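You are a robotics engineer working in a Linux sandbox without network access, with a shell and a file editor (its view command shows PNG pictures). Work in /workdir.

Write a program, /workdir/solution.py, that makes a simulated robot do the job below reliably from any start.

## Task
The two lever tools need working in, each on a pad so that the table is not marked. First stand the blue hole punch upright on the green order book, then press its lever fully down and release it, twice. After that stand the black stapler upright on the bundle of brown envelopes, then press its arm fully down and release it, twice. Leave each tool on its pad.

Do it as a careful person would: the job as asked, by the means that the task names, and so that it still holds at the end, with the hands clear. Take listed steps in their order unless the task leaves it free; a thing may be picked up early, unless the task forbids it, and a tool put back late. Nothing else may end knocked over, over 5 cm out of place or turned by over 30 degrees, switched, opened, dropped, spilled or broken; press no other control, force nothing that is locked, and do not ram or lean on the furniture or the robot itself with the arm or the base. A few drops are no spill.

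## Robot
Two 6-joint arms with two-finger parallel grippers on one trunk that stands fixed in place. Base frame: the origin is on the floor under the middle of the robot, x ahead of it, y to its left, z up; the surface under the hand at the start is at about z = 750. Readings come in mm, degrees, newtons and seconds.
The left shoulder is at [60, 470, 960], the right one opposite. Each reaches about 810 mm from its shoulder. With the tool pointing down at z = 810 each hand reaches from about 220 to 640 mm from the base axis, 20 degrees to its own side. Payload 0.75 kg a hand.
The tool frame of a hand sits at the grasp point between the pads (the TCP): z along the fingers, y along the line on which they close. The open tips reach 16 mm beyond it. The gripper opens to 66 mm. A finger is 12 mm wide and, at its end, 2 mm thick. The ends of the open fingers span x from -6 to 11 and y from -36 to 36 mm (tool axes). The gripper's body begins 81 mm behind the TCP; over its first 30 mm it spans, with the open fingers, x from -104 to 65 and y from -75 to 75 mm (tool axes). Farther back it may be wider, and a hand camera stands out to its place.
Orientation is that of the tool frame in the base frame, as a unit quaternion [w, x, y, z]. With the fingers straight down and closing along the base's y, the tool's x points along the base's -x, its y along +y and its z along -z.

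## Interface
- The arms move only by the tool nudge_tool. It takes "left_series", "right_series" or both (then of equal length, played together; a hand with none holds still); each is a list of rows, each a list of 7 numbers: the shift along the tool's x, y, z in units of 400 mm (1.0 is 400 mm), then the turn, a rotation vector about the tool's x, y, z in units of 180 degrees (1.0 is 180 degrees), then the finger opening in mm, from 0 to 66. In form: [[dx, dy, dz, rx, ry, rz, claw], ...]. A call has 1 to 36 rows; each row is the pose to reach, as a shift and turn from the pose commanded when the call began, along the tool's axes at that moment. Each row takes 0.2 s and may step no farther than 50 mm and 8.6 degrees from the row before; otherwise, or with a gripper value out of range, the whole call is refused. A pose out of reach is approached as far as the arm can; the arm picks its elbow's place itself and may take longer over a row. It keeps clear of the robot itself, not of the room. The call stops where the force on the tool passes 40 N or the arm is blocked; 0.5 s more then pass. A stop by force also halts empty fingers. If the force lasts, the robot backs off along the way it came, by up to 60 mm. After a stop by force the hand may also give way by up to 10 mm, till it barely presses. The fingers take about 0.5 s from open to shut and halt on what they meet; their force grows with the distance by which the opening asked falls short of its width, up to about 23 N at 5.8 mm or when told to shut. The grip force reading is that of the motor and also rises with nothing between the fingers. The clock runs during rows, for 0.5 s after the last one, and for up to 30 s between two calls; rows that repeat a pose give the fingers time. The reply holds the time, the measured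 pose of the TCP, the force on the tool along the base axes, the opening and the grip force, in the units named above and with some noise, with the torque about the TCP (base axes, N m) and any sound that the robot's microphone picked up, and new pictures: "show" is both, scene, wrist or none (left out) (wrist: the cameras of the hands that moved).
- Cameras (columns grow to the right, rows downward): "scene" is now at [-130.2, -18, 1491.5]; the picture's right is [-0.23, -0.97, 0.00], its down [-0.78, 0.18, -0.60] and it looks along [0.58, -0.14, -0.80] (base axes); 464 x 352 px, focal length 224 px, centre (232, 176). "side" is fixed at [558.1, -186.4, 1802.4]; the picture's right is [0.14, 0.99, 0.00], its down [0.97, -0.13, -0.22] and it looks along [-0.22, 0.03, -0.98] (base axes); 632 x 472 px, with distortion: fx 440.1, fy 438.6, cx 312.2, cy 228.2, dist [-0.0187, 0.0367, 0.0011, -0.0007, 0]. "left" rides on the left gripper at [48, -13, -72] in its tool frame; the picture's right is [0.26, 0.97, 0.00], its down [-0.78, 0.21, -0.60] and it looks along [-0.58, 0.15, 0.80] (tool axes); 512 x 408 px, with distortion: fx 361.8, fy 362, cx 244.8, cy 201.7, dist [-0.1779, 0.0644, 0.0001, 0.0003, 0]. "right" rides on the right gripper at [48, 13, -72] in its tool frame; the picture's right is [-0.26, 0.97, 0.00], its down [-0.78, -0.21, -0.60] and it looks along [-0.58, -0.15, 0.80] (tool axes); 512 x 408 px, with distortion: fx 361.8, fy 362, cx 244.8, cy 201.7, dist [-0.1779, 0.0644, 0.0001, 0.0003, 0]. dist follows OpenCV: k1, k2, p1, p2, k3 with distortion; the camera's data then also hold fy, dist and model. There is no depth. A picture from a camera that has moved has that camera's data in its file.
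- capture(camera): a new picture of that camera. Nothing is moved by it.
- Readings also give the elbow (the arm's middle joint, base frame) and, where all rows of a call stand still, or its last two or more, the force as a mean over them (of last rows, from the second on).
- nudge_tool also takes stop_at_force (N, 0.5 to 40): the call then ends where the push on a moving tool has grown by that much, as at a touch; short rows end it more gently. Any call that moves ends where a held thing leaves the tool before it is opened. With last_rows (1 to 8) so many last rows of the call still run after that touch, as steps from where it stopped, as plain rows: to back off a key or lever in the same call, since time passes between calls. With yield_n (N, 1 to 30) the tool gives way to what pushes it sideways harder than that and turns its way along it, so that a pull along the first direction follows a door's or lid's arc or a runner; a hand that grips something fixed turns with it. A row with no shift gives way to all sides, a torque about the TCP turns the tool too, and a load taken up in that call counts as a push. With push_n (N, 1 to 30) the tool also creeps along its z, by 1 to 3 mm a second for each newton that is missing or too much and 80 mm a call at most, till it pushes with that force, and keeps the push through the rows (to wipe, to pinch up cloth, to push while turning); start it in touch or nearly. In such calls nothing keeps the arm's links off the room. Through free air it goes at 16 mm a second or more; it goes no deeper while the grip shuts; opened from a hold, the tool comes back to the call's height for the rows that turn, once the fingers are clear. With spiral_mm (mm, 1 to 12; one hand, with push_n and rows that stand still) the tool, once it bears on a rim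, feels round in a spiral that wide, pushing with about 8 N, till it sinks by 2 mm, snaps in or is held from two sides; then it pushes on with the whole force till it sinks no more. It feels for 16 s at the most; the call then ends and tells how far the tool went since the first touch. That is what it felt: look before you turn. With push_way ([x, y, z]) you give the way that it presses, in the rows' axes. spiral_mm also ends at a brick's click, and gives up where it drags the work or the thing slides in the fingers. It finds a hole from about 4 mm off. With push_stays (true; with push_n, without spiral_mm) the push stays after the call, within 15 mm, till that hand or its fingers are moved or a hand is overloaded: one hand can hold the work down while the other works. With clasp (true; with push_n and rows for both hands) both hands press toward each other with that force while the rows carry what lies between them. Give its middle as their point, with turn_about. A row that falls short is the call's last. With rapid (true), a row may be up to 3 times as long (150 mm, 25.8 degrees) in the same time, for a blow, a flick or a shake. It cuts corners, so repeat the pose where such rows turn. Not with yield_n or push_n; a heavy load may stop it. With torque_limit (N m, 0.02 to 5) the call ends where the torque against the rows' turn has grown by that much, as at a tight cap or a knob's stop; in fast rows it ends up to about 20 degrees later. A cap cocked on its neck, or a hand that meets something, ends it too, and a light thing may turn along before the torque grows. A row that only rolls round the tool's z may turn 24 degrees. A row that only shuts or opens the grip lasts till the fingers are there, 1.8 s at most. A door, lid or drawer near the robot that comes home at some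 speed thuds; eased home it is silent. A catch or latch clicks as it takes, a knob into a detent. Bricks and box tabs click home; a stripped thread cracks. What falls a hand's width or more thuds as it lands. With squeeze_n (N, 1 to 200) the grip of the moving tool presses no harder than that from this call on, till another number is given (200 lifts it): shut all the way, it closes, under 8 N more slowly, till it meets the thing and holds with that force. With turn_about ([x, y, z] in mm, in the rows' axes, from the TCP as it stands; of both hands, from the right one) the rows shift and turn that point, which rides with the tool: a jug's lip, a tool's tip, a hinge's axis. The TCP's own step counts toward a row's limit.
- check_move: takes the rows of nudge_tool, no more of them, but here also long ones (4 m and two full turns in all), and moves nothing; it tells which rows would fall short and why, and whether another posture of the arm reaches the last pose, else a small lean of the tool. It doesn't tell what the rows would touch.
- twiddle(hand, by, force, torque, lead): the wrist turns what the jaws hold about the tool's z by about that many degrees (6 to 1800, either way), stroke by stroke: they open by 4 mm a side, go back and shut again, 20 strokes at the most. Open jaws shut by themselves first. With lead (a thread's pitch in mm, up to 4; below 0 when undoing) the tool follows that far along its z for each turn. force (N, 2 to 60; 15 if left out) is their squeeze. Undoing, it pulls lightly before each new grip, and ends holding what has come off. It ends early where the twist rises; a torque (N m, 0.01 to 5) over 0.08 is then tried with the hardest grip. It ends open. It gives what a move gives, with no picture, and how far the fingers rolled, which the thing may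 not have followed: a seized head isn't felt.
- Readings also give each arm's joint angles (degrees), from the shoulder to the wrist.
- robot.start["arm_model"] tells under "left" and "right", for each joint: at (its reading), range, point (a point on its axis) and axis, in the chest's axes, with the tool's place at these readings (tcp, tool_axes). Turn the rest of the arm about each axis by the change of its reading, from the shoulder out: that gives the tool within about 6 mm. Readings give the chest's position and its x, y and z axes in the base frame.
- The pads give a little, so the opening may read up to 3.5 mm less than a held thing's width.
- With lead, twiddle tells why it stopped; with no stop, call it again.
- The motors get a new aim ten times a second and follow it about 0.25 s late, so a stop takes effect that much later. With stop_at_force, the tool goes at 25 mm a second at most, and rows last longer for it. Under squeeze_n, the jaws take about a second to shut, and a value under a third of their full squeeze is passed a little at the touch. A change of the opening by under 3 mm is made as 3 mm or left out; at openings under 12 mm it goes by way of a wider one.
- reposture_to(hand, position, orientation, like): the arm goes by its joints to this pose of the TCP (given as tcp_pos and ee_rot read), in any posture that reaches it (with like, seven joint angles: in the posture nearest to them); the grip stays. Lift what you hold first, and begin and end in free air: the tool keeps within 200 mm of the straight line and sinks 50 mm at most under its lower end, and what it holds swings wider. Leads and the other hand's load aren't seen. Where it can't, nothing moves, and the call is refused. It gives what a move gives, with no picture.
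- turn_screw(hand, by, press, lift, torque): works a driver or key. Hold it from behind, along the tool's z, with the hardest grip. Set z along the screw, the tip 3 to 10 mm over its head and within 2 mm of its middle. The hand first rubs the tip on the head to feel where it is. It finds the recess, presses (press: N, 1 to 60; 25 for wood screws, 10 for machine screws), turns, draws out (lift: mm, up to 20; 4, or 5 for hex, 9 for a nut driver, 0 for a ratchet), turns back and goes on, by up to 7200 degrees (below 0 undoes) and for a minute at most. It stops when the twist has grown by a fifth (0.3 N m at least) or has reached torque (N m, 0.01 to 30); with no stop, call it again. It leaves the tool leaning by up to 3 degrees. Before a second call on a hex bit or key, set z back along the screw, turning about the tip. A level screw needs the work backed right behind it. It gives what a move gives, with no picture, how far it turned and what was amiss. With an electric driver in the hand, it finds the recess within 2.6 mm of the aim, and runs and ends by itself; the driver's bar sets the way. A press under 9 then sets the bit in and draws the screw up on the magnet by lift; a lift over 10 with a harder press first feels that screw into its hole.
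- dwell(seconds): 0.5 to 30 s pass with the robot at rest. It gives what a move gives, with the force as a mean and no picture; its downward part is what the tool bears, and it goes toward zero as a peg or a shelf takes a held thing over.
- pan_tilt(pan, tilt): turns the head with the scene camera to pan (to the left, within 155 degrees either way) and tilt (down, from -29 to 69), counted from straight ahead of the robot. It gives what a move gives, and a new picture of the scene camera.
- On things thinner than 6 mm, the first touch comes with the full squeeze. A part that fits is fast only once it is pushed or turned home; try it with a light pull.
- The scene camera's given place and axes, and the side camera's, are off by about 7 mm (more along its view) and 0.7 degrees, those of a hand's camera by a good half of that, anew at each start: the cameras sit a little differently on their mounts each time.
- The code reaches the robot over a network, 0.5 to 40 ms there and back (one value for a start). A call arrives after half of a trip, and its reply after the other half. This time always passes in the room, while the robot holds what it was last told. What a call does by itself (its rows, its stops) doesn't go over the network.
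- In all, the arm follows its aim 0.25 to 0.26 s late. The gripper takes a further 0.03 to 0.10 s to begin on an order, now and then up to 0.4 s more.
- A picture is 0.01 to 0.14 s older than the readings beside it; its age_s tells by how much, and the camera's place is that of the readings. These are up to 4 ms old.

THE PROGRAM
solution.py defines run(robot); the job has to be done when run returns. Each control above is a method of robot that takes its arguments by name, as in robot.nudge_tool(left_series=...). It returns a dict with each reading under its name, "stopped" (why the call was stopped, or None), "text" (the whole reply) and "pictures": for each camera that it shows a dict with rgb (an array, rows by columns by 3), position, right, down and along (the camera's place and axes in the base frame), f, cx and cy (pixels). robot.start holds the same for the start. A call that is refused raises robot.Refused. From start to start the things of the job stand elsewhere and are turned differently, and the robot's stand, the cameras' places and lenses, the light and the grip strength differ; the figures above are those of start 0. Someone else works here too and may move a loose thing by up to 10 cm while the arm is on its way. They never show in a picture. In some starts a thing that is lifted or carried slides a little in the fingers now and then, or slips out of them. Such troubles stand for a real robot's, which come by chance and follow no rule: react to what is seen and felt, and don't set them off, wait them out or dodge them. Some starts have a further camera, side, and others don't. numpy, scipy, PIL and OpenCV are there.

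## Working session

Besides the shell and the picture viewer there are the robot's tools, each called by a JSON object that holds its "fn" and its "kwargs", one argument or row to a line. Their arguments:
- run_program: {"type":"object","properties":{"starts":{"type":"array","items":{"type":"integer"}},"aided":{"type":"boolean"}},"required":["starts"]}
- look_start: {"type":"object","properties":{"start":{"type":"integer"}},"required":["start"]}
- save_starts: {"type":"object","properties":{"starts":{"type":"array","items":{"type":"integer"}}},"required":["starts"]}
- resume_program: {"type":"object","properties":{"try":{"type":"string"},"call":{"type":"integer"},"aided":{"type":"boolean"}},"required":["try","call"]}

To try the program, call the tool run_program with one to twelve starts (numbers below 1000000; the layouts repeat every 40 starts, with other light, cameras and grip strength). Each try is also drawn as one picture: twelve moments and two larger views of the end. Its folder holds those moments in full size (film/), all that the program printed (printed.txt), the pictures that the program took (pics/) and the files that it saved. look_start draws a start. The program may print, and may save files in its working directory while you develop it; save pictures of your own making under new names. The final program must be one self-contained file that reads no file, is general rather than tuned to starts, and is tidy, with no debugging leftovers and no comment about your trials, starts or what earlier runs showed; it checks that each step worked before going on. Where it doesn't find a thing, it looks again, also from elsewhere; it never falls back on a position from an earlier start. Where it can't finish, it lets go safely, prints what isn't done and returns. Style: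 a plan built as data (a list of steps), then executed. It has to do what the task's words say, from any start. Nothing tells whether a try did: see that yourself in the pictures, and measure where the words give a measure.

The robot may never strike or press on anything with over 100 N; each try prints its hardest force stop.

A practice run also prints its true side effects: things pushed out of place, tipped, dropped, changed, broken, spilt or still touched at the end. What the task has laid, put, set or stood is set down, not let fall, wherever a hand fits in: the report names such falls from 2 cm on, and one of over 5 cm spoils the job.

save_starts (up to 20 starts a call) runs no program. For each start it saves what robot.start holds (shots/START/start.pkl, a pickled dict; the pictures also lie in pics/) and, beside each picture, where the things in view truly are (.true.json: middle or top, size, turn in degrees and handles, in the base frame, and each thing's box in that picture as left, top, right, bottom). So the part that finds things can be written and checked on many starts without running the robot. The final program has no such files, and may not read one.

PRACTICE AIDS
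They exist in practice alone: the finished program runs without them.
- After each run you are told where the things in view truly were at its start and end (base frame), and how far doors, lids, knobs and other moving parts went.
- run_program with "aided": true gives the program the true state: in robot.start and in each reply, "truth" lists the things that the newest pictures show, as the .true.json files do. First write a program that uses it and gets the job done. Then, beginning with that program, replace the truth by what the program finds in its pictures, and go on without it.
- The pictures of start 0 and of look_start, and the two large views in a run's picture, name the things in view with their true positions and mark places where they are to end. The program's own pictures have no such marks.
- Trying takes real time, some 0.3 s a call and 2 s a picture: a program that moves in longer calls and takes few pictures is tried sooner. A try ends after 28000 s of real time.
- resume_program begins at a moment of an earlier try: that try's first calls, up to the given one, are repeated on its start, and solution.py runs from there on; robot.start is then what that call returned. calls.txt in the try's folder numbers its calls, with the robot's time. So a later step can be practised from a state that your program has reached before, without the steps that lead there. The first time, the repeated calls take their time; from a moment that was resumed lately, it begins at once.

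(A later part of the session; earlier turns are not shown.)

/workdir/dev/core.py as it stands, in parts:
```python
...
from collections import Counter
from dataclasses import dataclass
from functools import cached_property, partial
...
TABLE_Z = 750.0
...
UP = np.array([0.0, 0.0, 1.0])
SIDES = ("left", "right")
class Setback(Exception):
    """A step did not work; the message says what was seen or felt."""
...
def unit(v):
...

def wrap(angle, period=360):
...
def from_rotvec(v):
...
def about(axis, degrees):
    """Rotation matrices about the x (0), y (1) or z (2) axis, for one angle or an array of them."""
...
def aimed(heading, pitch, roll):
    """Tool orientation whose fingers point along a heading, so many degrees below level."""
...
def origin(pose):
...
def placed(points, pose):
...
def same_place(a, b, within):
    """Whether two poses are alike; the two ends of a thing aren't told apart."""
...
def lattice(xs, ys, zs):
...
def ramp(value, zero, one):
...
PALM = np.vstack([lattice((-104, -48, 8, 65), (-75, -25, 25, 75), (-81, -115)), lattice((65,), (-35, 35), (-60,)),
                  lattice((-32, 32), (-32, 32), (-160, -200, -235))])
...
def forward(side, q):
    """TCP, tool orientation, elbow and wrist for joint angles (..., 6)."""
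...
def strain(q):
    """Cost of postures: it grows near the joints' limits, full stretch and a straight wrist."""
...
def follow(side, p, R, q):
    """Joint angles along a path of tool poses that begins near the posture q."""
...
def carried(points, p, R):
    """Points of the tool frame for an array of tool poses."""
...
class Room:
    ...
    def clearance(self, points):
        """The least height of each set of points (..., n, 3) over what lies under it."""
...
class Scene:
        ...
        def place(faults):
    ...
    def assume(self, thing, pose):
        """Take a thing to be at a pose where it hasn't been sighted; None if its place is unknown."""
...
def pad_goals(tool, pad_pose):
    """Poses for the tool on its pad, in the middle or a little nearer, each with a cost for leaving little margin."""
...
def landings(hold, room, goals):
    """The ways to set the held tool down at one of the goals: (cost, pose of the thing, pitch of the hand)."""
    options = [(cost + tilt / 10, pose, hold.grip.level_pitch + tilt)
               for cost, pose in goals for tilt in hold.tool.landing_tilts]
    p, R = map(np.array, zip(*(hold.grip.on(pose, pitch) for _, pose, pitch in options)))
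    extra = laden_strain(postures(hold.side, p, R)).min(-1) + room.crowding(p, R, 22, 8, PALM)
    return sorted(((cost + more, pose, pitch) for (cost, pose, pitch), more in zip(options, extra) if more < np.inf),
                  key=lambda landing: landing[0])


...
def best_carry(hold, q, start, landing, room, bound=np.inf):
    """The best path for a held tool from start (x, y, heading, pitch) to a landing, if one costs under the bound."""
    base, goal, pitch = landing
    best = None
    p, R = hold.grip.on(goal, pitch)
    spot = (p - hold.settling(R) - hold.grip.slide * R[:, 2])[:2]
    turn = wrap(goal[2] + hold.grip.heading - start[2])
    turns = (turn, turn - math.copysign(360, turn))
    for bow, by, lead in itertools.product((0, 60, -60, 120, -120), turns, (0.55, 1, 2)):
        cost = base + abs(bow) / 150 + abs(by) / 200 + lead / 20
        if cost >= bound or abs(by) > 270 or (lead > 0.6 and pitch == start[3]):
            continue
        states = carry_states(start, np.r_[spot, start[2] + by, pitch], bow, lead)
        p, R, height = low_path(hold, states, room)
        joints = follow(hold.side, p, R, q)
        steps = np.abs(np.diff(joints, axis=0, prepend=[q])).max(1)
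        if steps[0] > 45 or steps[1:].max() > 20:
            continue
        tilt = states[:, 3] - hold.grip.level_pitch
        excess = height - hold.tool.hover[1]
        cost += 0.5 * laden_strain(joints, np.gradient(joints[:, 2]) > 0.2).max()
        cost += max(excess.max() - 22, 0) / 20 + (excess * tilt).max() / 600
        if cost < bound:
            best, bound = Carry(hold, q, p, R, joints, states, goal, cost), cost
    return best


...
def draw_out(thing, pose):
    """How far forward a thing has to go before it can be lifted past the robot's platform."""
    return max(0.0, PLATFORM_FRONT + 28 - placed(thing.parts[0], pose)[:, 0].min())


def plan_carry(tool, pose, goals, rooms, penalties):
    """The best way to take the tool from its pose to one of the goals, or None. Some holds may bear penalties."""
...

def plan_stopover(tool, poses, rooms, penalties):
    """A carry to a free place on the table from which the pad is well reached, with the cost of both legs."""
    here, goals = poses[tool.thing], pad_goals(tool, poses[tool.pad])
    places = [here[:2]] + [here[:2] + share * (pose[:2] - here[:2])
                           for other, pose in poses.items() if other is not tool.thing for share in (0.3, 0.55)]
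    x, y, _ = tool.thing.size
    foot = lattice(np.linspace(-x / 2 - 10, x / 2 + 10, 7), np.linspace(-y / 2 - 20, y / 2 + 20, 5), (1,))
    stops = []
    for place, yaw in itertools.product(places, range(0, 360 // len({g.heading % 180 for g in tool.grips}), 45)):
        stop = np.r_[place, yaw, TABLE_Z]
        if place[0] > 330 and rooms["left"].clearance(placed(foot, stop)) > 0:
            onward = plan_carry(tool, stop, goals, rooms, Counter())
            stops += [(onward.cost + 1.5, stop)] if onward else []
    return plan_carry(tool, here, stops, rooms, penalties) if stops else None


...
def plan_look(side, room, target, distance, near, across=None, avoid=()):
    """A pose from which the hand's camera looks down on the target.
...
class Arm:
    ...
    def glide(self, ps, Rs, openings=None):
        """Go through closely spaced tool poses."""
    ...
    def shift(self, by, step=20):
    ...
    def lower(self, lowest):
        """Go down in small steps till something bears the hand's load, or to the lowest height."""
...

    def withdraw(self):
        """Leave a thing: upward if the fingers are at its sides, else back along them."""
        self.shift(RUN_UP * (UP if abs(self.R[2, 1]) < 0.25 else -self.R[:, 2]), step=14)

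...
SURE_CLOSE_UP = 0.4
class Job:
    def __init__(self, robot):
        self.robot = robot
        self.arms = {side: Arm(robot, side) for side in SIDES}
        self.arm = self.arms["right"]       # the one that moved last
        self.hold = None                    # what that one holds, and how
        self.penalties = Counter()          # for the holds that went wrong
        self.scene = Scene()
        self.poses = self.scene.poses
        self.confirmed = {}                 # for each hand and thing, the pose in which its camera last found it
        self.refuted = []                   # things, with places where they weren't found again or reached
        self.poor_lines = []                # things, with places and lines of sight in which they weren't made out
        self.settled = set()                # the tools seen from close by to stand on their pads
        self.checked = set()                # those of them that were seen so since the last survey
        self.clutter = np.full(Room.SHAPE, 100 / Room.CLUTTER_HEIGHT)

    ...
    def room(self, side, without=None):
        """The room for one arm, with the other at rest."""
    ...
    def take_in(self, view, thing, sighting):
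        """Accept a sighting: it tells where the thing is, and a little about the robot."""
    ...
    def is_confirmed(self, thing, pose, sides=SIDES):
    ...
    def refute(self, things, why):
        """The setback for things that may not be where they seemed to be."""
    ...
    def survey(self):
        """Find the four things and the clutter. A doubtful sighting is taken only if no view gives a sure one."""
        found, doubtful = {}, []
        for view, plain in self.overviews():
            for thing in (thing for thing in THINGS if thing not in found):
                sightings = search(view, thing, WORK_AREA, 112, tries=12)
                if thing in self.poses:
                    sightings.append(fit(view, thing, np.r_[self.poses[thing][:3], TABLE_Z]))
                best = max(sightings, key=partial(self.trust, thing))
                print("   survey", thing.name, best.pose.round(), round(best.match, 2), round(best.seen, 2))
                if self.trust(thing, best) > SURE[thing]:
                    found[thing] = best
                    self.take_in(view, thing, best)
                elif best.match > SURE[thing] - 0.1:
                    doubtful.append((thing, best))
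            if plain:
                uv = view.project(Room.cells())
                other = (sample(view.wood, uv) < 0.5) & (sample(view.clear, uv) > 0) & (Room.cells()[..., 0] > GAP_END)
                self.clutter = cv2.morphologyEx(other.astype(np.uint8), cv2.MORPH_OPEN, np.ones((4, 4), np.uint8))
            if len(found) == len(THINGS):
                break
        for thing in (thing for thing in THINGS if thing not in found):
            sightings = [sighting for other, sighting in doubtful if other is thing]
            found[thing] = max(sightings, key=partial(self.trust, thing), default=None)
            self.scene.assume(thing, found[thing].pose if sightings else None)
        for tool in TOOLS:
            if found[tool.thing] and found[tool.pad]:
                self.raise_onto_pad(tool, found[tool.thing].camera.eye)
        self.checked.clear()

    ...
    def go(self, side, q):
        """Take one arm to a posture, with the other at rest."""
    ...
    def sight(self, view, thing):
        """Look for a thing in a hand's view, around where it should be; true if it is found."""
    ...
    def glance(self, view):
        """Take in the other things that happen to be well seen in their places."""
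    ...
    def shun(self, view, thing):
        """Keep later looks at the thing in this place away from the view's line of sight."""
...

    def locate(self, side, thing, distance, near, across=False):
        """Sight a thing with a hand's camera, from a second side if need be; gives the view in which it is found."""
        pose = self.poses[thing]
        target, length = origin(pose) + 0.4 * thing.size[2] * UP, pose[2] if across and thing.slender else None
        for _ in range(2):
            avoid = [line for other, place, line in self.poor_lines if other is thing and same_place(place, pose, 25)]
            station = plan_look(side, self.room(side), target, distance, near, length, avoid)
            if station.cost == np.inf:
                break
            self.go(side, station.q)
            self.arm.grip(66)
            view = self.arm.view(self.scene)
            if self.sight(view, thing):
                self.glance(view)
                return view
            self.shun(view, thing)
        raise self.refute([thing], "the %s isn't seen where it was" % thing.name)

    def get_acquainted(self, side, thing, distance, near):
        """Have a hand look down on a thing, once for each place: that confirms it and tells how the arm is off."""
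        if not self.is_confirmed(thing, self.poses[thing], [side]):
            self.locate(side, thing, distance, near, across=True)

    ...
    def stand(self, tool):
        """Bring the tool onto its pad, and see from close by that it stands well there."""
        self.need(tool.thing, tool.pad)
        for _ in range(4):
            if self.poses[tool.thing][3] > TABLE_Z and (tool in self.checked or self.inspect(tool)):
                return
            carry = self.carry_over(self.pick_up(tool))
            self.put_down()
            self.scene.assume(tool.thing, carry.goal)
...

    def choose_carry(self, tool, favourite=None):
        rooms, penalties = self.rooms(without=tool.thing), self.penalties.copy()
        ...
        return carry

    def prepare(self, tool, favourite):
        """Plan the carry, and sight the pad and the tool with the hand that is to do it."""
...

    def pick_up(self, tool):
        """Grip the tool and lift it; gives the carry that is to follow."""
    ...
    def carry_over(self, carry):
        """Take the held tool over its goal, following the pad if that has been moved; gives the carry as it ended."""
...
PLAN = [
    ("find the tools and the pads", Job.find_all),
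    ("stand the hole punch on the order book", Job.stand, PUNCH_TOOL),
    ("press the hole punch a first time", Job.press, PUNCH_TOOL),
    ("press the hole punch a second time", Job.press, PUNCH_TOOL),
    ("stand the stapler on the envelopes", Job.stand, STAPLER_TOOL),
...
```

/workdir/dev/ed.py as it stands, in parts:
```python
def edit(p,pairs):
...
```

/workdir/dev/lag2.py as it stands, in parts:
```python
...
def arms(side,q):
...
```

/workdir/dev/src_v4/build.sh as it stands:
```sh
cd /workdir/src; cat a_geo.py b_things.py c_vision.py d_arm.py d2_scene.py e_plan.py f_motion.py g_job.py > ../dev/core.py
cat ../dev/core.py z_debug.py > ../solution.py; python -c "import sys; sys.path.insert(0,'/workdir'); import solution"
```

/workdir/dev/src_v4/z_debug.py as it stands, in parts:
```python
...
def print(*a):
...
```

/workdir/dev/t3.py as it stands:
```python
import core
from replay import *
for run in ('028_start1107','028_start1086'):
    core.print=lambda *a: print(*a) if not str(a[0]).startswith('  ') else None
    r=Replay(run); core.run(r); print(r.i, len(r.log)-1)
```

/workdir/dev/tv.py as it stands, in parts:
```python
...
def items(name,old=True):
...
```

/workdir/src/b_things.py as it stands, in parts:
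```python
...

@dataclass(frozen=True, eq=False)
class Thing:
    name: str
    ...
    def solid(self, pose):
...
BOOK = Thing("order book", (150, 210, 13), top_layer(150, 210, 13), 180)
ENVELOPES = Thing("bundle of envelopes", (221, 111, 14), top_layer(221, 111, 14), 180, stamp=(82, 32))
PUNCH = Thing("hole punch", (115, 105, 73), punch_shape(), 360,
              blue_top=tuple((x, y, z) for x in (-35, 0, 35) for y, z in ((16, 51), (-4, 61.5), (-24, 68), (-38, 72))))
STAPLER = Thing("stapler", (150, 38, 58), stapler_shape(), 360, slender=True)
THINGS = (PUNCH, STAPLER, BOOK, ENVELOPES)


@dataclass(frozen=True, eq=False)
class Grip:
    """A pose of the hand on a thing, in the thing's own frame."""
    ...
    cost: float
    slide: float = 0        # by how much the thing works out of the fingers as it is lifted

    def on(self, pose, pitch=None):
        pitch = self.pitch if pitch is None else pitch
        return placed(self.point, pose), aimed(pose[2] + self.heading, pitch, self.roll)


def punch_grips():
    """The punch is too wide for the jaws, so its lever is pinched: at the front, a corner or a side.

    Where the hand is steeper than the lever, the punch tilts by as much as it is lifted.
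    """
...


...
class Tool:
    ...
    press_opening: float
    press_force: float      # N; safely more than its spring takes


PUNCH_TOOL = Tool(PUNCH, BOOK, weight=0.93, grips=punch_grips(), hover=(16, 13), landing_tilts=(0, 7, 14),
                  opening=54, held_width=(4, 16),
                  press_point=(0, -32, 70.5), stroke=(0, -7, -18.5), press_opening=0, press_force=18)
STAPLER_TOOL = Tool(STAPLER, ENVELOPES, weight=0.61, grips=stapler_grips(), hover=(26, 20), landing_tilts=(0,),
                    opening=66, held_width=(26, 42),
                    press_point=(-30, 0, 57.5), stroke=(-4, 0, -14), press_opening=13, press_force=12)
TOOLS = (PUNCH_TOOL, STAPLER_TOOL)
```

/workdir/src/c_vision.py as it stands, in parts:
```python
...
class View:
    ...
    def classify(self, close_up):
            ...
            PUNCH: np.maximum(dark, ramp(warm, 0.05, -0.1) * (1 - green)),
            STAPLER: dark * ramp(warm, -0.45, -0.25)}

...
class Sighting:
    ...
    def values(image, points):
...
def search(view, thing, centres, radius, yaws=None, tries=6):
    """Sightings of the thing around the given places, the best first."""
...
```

View /workdir/dev/m.png

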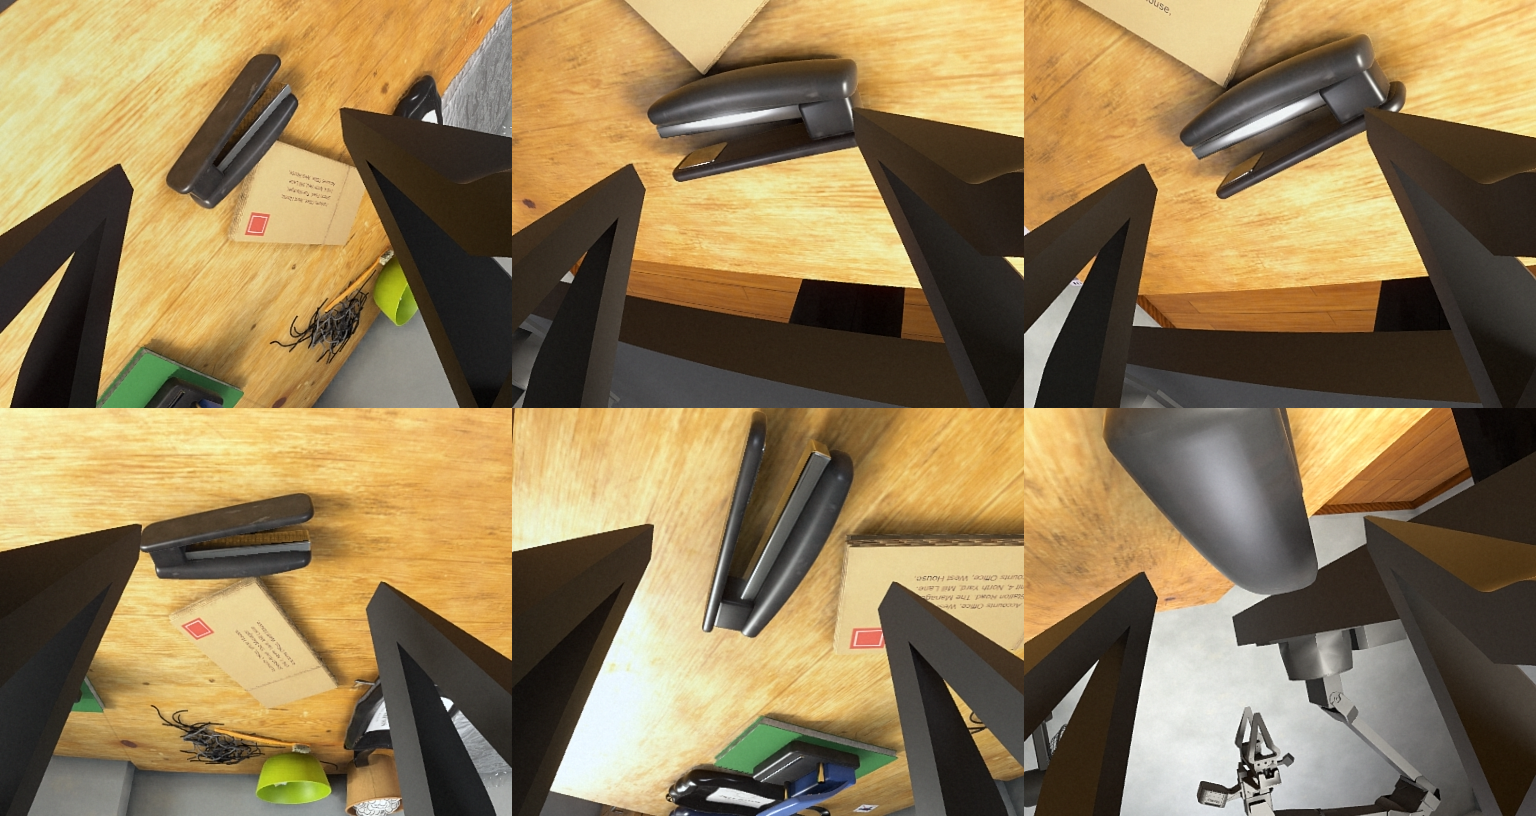

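```bash
cd /workdir/dev; rm -rf src_v5; cp -r ../src src_v5; python - <<'E'
from ed import edit
edit('b_things.py',[
("""THINGS = (PUNCH, STAPLER, BOOK, ENVELOPES)
""","""THINGS = (PUNCH, STAPLER, BOOK, ENVELOPES)
FALLEN_STAPLERS = {sign: Thing("fallen stapler", (150, 58, 38),
                               [part @ about(0, -90 * sign) + [0, 29 * sign, 19] for part in STAPLER.parts], 360)
                   for sign in (1, -1)}     # on either side; the sign tells which way along y its base lies
"""),
(("    slide: float = 0 ","def punch_grips"),'''    slide: float = 0        # by how much the thing works out of the fingers as it is lifted
    tip: float = 0          # by how much it is tipped about its x axis, on the edge under the grip, once it is down

    def on(self, pose, pitch=None, tipped=0):
        """The hand's pose for a pose of the thing; tipped is the share of the tip that has been done."""
        x, y, z = self.point
        Q, R = about(0, tipped * self.tip), aimed(self.heading, self.pitch if pitch is None else pitch, self.roll)
        return placed([x, y, 0] + z * Q[:, 2], pose), about(2, pose[2]) @ Q @ R


'''),
("""@dataclass(frozen=True, eq=False)
class Tool:""",'''def fallen_stapler_grips(sign):
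    """A stapler on its side is pinched from above by its base plate, and tipped back onto that."""
    return [Grip((-8, 25 * sign, 39), heading, pitch, roll, pitch, (90 - pitch) / 40, tip=-48 * sign)
            for heading, pitch, roll in itertools.product((0, 180), (88, 78, 68, 58), (0, 180))]


@dataclass(frozen=True, eq=False)
class Tool:'''),
("""    press_force: float      # N; safely more than its spring takes
""","""    press_force: float      # N; safely more than its spring takes
"""),
("hover=(26, 20)","hover=(18, 13)"),
("""TOOLS = (PUNCH_TOOL, STAPLER_TOOL)
""","""TOOLS = (PUNCH_TOOL, STAPLER_TOOL)
FALLEN = {STAPLER_TOOL: [replace(STAPLER_TOOL, thing=thing, grips=fallen_stapler_grips(sign), opening=28, held_width=(3, 14))
                         for sign, thing in FALLEN_STAPLERS.items()]}
"""),
])
edit('a_geo.py',[("from dataclasses import dataclass","from dataclasses import dataclass, replace")])
edit('c_vision.py',[
("""            STAPLER: dark * ramp(warm, -0.45, -0.25)}""","""            **dict.fromkeys([STAPLER, *FALLEN_STAPLERS.values()], dark * ramp(warm, -0.45, -0.25))}""")])
edit('e_plan.py',[
("""    p, R = map(np.array, zip(*(hold.grip.on(pose, pitch) for _, pose, pitch in options)))
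""","""    p, R = map(np.array, zip(*(hold.grip.on(pose, pitch, tipped=1) for _, pose, pitch in options)))
"""),
("""    turn = wrap(goal[2] + hold.grip.heading - start[2])
""","""    tipping = [hold.grip.on(goal, pitch, share) for share in np.linspace(0, 1, 9) if hold.grip.tip]
    turn = wrap(goal[2] + hold.grip.heading - start[2])
"""),
("""        joints = follow(hold.side, p, R, q)
        steps =""","""        joints = follow(hold.side, *map(np.array, zip(*zip(p, R), *tipping)), q)
        steps ="""),
("placed(thing.parts[0], pose)[:, 0].min())","thing.solid(pose)[:, 0].min())"),
(("def plan_stopover(","@dataclass\nclass Station"),'''def free_poses(thing, places, yaws, room):
    """Those poses on the table in which the thing has some room around it."""
    x, y, _ = thing.size
    foot = lattice(np.linspace(-x / 2 - 10, x / 2 + 10, 7), np.linspace(-y / 2 - 20, y / 2 + 20, 5), (1,))
    poses = [np.r_[place, yaw, TABLE_Z] for place, yaw in itertools.product(places, yaws) if place[0] > 330]
    return [pose for pose in poses if room.clearance(placed(foot, pose)) > 0]


def plan_stopover(tool, poses, rooms, penalties):
    """A carry to a free place on the table from which the pad is well reached, with the cost of both legs."""
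    here, goals = poses[tool.thing], pad_goals(tool, poses[tool.pad])
    places = [here[:2]] + [here[:2] + share * (pose[:2] - here[:2])
                           for other, pose in poses.items() if other is not tool.thing for share in (0.3, 0.55)]
    yaws = range(0, 360 // len({grip.heading % 180 for grip in tool.grips}), 45)
    stops = []
    for stop in free_poses(tool.thing, places, yaws, rooms["left"]):
        onward = plan_carry(tool, stop, goals, rooms, Counter())
        stops += [(onward.cost + 1.5, stop)] if onward else []
    return plan_carry(tool, here, stops, rooms, penalties) if stops else None


def plan_righting(tool, here, rooms, penalties):
    """A carry of a fallen tool to a free place nearby, where it can be tipped upright."""
    places = here[:2] + lattice(range(-180, 181, 60), range(-180, 181, 60), (0,))[:, :2]
    stops = [(math.dist(stop[:2], here[:2]) / 120, stop)
             for stop in free_poses(tool.thing, places, here[2] + np.arange(0, 360, 30), rooms["left"])]
    return plan_carry(tool, here, stops, rooms, penalties) if stops else None


'''),
])
edit('f_motion.py',[
("""    def withdraw(self):""",'''    def tip_over(self, turn, height):
        """Turn a plate that is pinched at this height about its lower edge, and go on to push it past its balance."""
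        self.goal, self.weight = self.q, 0.0
        p, R, _, _ = forward(self.side, self.q)
        turns = from_rotvec(np.linspace(0, 1, 12)[:, None] * turn)
        self.glide(p + height * (turns[:, :, 2] - UP), turns @ R)
        self.grip(14)
        self.shift(11 * unit(np.cross(turn, UP)) - 8 * UP, step=3)
        self.shift(-25 * self.R[:, 2], step=4)

    def withdraw(self):'''),
])
edit('g_job.py',[
("""        self.penalties = Counter() ""","""        self.upset = False                  # whether something has gone wrong that may have toppled a tool
        self.penalties = Counter() """),
("""        found, doubtful = {}, []
""","""        found, doubtful = {}, []
        for thing in FALLEN_STAPLERS.values():
            self.scene.assume(thing, None)
"""),
(("    def locate(self, side","    def get_acquainted"),'''    def looks(self, side, thing, distance, near, across):
        """Views of a thing with a hand's camera, from a second side if the first doesn't do."""
        pose = self.poses[thing]
        target, length = origin(pose) + 0.4 * thing.size[2] * UP, pose[2] if across and thing.slender else None
        for _ in range(2):
            avoid = [line for other, place, line in self.poor_lines if other is thing and same_place(place, pose, 25)]
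            station = plan_look(side, self.room(side), target, distance, near, length, avoid)
            if station.cost == np.inf:
                break
            self.go(side, station.q)
            self.arm.grip(66)
            view = self.arm.view(self.scene)
            yield view
            self.shun(view, thing)
        raise self.refute([thing], "the %s isn't seen where it was" % thing.name)

    def locate(self, side, thing, distance, near, across=False):
        """Sight a thing with a hand's camera; gives the view in which it is found."""
        view = next(view for view in self.looks(side, thing, distance, near, across) if self.sight(view, thing))
        self.glance(view)
        return view

'''),
("""        for _ in range(4):
            if self.poses[tool.thing][3] > TABLE_Z and""","""        for _ in range(4):
            if self.upset and tool in FALLEN:
                self.set_upright(tool)
            if self.poses[tool.thing][3] > TABLE_Z and"""),
(("    def choose_carry(","    def prepare("),'''    def set_upright(self, tool):
        """See from close by how the tool lies; if on its side, tip it back onto its foot and look again."""
        for _ in range(3):
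            pose = self.poses[tool.thing]
            side = SIDES[int(pose[1] < 0)]
            for view in self.looks(side, tool.thing, 280, self.arms[side].rest, across=True):
                best = {way: search(view, way.thing, [origin(pose)], 64)[0] for way in [tool] + FALLEN[tool]}
                lie = max(best, key=lambda way: best[way].match)
                print("   lie", [(s.pose.round(), round(s.match, 2)) for s in best.values()])
                if best[lie].match > max([SURE_CLOSE_UP] + [best[way].match + 0.05 for way in best if way is not lie]):
                    break
            self.scene.assume(tool.thing, None)
            self.take_in(view, lie.thing, best[lie])
            if lie is tool:
                self.upset = False
                return
            self.settled.discard(tool)
            self.checked.discard(tool)
            carry = self.carry_over(self.pick_up(lie))
            grip, goal = carry.hold.grip, carry.goal
            self.arm.lower(TABLE_Z + grip.point[2] - 15)
            self.hold = None
            self.arm.tip_over(math.radians(grip.tip) * about(2, goal[2])[:, 0], grip.point[2])
            self.arm.withdraw()
            self.scene.assume(lie.thing, None)
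            self.scene.assume(tool.thing, np.r_[placed([0, 1.9 * grip.point[1], 0], goal)[:2], goal[2:]])
        raise Setback("the %s doesn't get back onto its foot" % tool.thing.name)

    def choose_carry(self, tool, favourite=None):
        pose, rooms, penalties = self.poses[tool.thing], self.rooms(without=tool.thing), self.penalties.copy()
        penalties[favourite] -= 1
        if tool in TOOLS:
            carry = plan_carry(tool, pose, pad_goals(tool, self.poses[tool.pad]), rooms, penalties)
            if carry is None or carry.cost > 4:
                detour = plan_stopover(tool, self.poses, rooms, penalties)
                carry = detour if detour and (carry is None or detour.cost < carry.cost) else carry
        else:
            carry = plan_righting(tool, pose, rooms, penalties)
        if carry is None:
            unsure = [thing for thing in (tool.thing, tool.pad) if not self.is_confirmed(thing, self.poses[thing])]
            raise self.refute(unsure, "no way found to carry the " + tool.thing.name)
        return carry

'''),
("""        arm = self.arm
        for _ in range(3):
            try:""","""        arm, self.upset = self.arm, True
        for _ in range(3):
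            try:"""),
])
E
sh ../src/build.sh; python t3.py 2>&1 | tail -4
cat > ../src/y_knock.py <<'E'

# ---- development: tip the stapler over on purpose, and skip the punch
_carry_over = Job.carry_over
_knocked = []
def _knock(self, carry):
    if carry.hold.tool is STAPLER_TOOL and not _knocked:
        _knocked.append(1)
        rng = np.random.default_rng(int(abs(carry.p[0, 0]) * 1000) % 2**31)
        n = int(rng.integers(1, 11)); arm = self.arm
        arm.glide(carry.p[:n], carry.R[:n]); arm.shift(45 * UP)
        p, R, _, _ = forward(arm.side, arm.goal)
        axis = np.cross(R[:, 1], UP)
        opts = [from_rotvec(np.linspace(0, 1, 12)[:, None] * s * math.radians(a) * unit(axis)) for a in (62, 55) for s in rng.permutation([1, -1])]
        T = next((T for T in opts if strain(follow(arm.side, np.array([p] * 12), T @ R, arm.goal)).max() < np.inf), opts[0])
        arm.glide([p] * 12, T @ R)
        low = self.room(arm.side, without=STAPLER).clearance(carried(PALM, arm.p, arm.R))
        arm.shift(-np.clip(low - 5, 0, 45) * UP)
        arm.weight = 0; arm.grip(66); self.hold = None
        arm.shift(-50 * arm.R[:, 2] + 40 * UP)
        raise Setback("knocked")
    return _carry_over(self, carry)
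Job.carry_over = _knock
PLAN[1:] = [PLAN[4]]
E
cat core.py ../src/y_knock.py ../src/z_debug.py > ../solution.py; cd ..; python -c "import solution"
```

```text
  File "/workdir/dev/replay.py", line 12, in call
    if n != name: print('DIVERGED', s.i, n, name); raise Stop()
                                                   ^^^^^^^^^^^^
replay.Stop
```

```bash
cd /workdir; ls; ls dev | head -80; md5sum dev/solution_v5_final.py solution.py; wc -l src/*.py; cat src/y_knock.py
```

```text
dev
pics
runs
shots
solution.py
src
start0
__pycache__
allviews.py
brief.sh
calmodel.py
calmodel2.py
calmodel3.py
camfit.py
cams.pkl
cl.py
closeups.py
core.py
core3.py
core_v2.py
core_v3.py
core_v4.py
crops.py
data.py
ed.py
final.py
fit0.py
force.py
force2.py
hands.pkl
hands.py
hb.py
hb0.pkl
hb1.pkl
hb2.pkl
hb5.pkl
heads.pkl
heads.py
hv.py
hv_core.pkl
hv_core_v3.pkl
hv_core_v4.pkl
inhand.py
kin.py
lag2.py
lag3.py
lagfit.py
m.png
m1.png
m2.png
mont.py
mot.py
overlay.py
padvar.py
press.py
rect.py
replay.pkl
replay.py
ring.pkl
room.png
score.py
shape.py
shapes.json
showclose.py
solution_v2.py
solution_v4.py
solution_v5_final.py
src_v1
src_v2
src_v3
src_v4
src_v5
stiff.py
summ.py
t1.py
t10.py
t11.py
t12.py
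t13.py
t14.py
t15.py
t16.py
t17.py
t18.py
t19.py
t2.py
t20.py
83fce747a5ad8289cd68e72208fa82c5  dev/solution_v5_final.py
05e93e189437652e809a271e0842ea23  solution.py
   89 src/a_geo.py
  139 src/b_things.py
  255 src/c_vision.py
   82 src/d2_scene.py
  128 src/d_arm.py
  249 src/e_plan.py
  199 src/f_motion.py
  484 src/g_job.py
   46 src/x_exp.py
   23 src/y_knock.py
   34 src/z_debug.py
 1728 total

# ---- development: tip the stapler over on purpose, and skip the punch
_carry_over = Job.carry_over
_knocked = []
def _knock(self, carry):
    if carry.hold.tool is STAPLER_TOOL and not _knocked:
        _knocked.append(1)
        rng = np.random.default_rng(int(abs(carry.p[0, 0]) * 1000) % 2**31)
        n = int(rng.integers(1, 11)); arm = self.arm
        arm.glide(carry.p[:n], carry.R[:n]); arm.shift(45 * UP)
        p, R, _, _ = forward(arm.side, arm.goal)
        axis = np.cross(R[:, 1], UP)
        opts = [from_rotvec(np.linspace(0, 1, 12)[:, None] * s * math.radians(a) * unit(axis)) for a in (62, 55) for s in rng.permutation([1, -1])]
        T = next((T for T in opts if strain(follow(arm.side, np.array([p] * 12), T @ R, arm.goal)).max() < np.inf), opts[0])
        arm.glide([p] * 12, T @ R)
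        low = self.room(arm.side, without=STAPLER).clearance(carried(PALM, arm.p, arm.R))
        arm.shift(-np.clip(low - 5, 0, 45) * UP)
        arm.weight = 0; arm.grip(66); self.hold = None
        arm.shift(-50 * arm.R[:, 2] + 40 * UP)
        raise Setback("knocked")
    return _carry_over(self, carry)
Job.carry_over = _knock
PLAN[1:] = [PLAN[4]]
```

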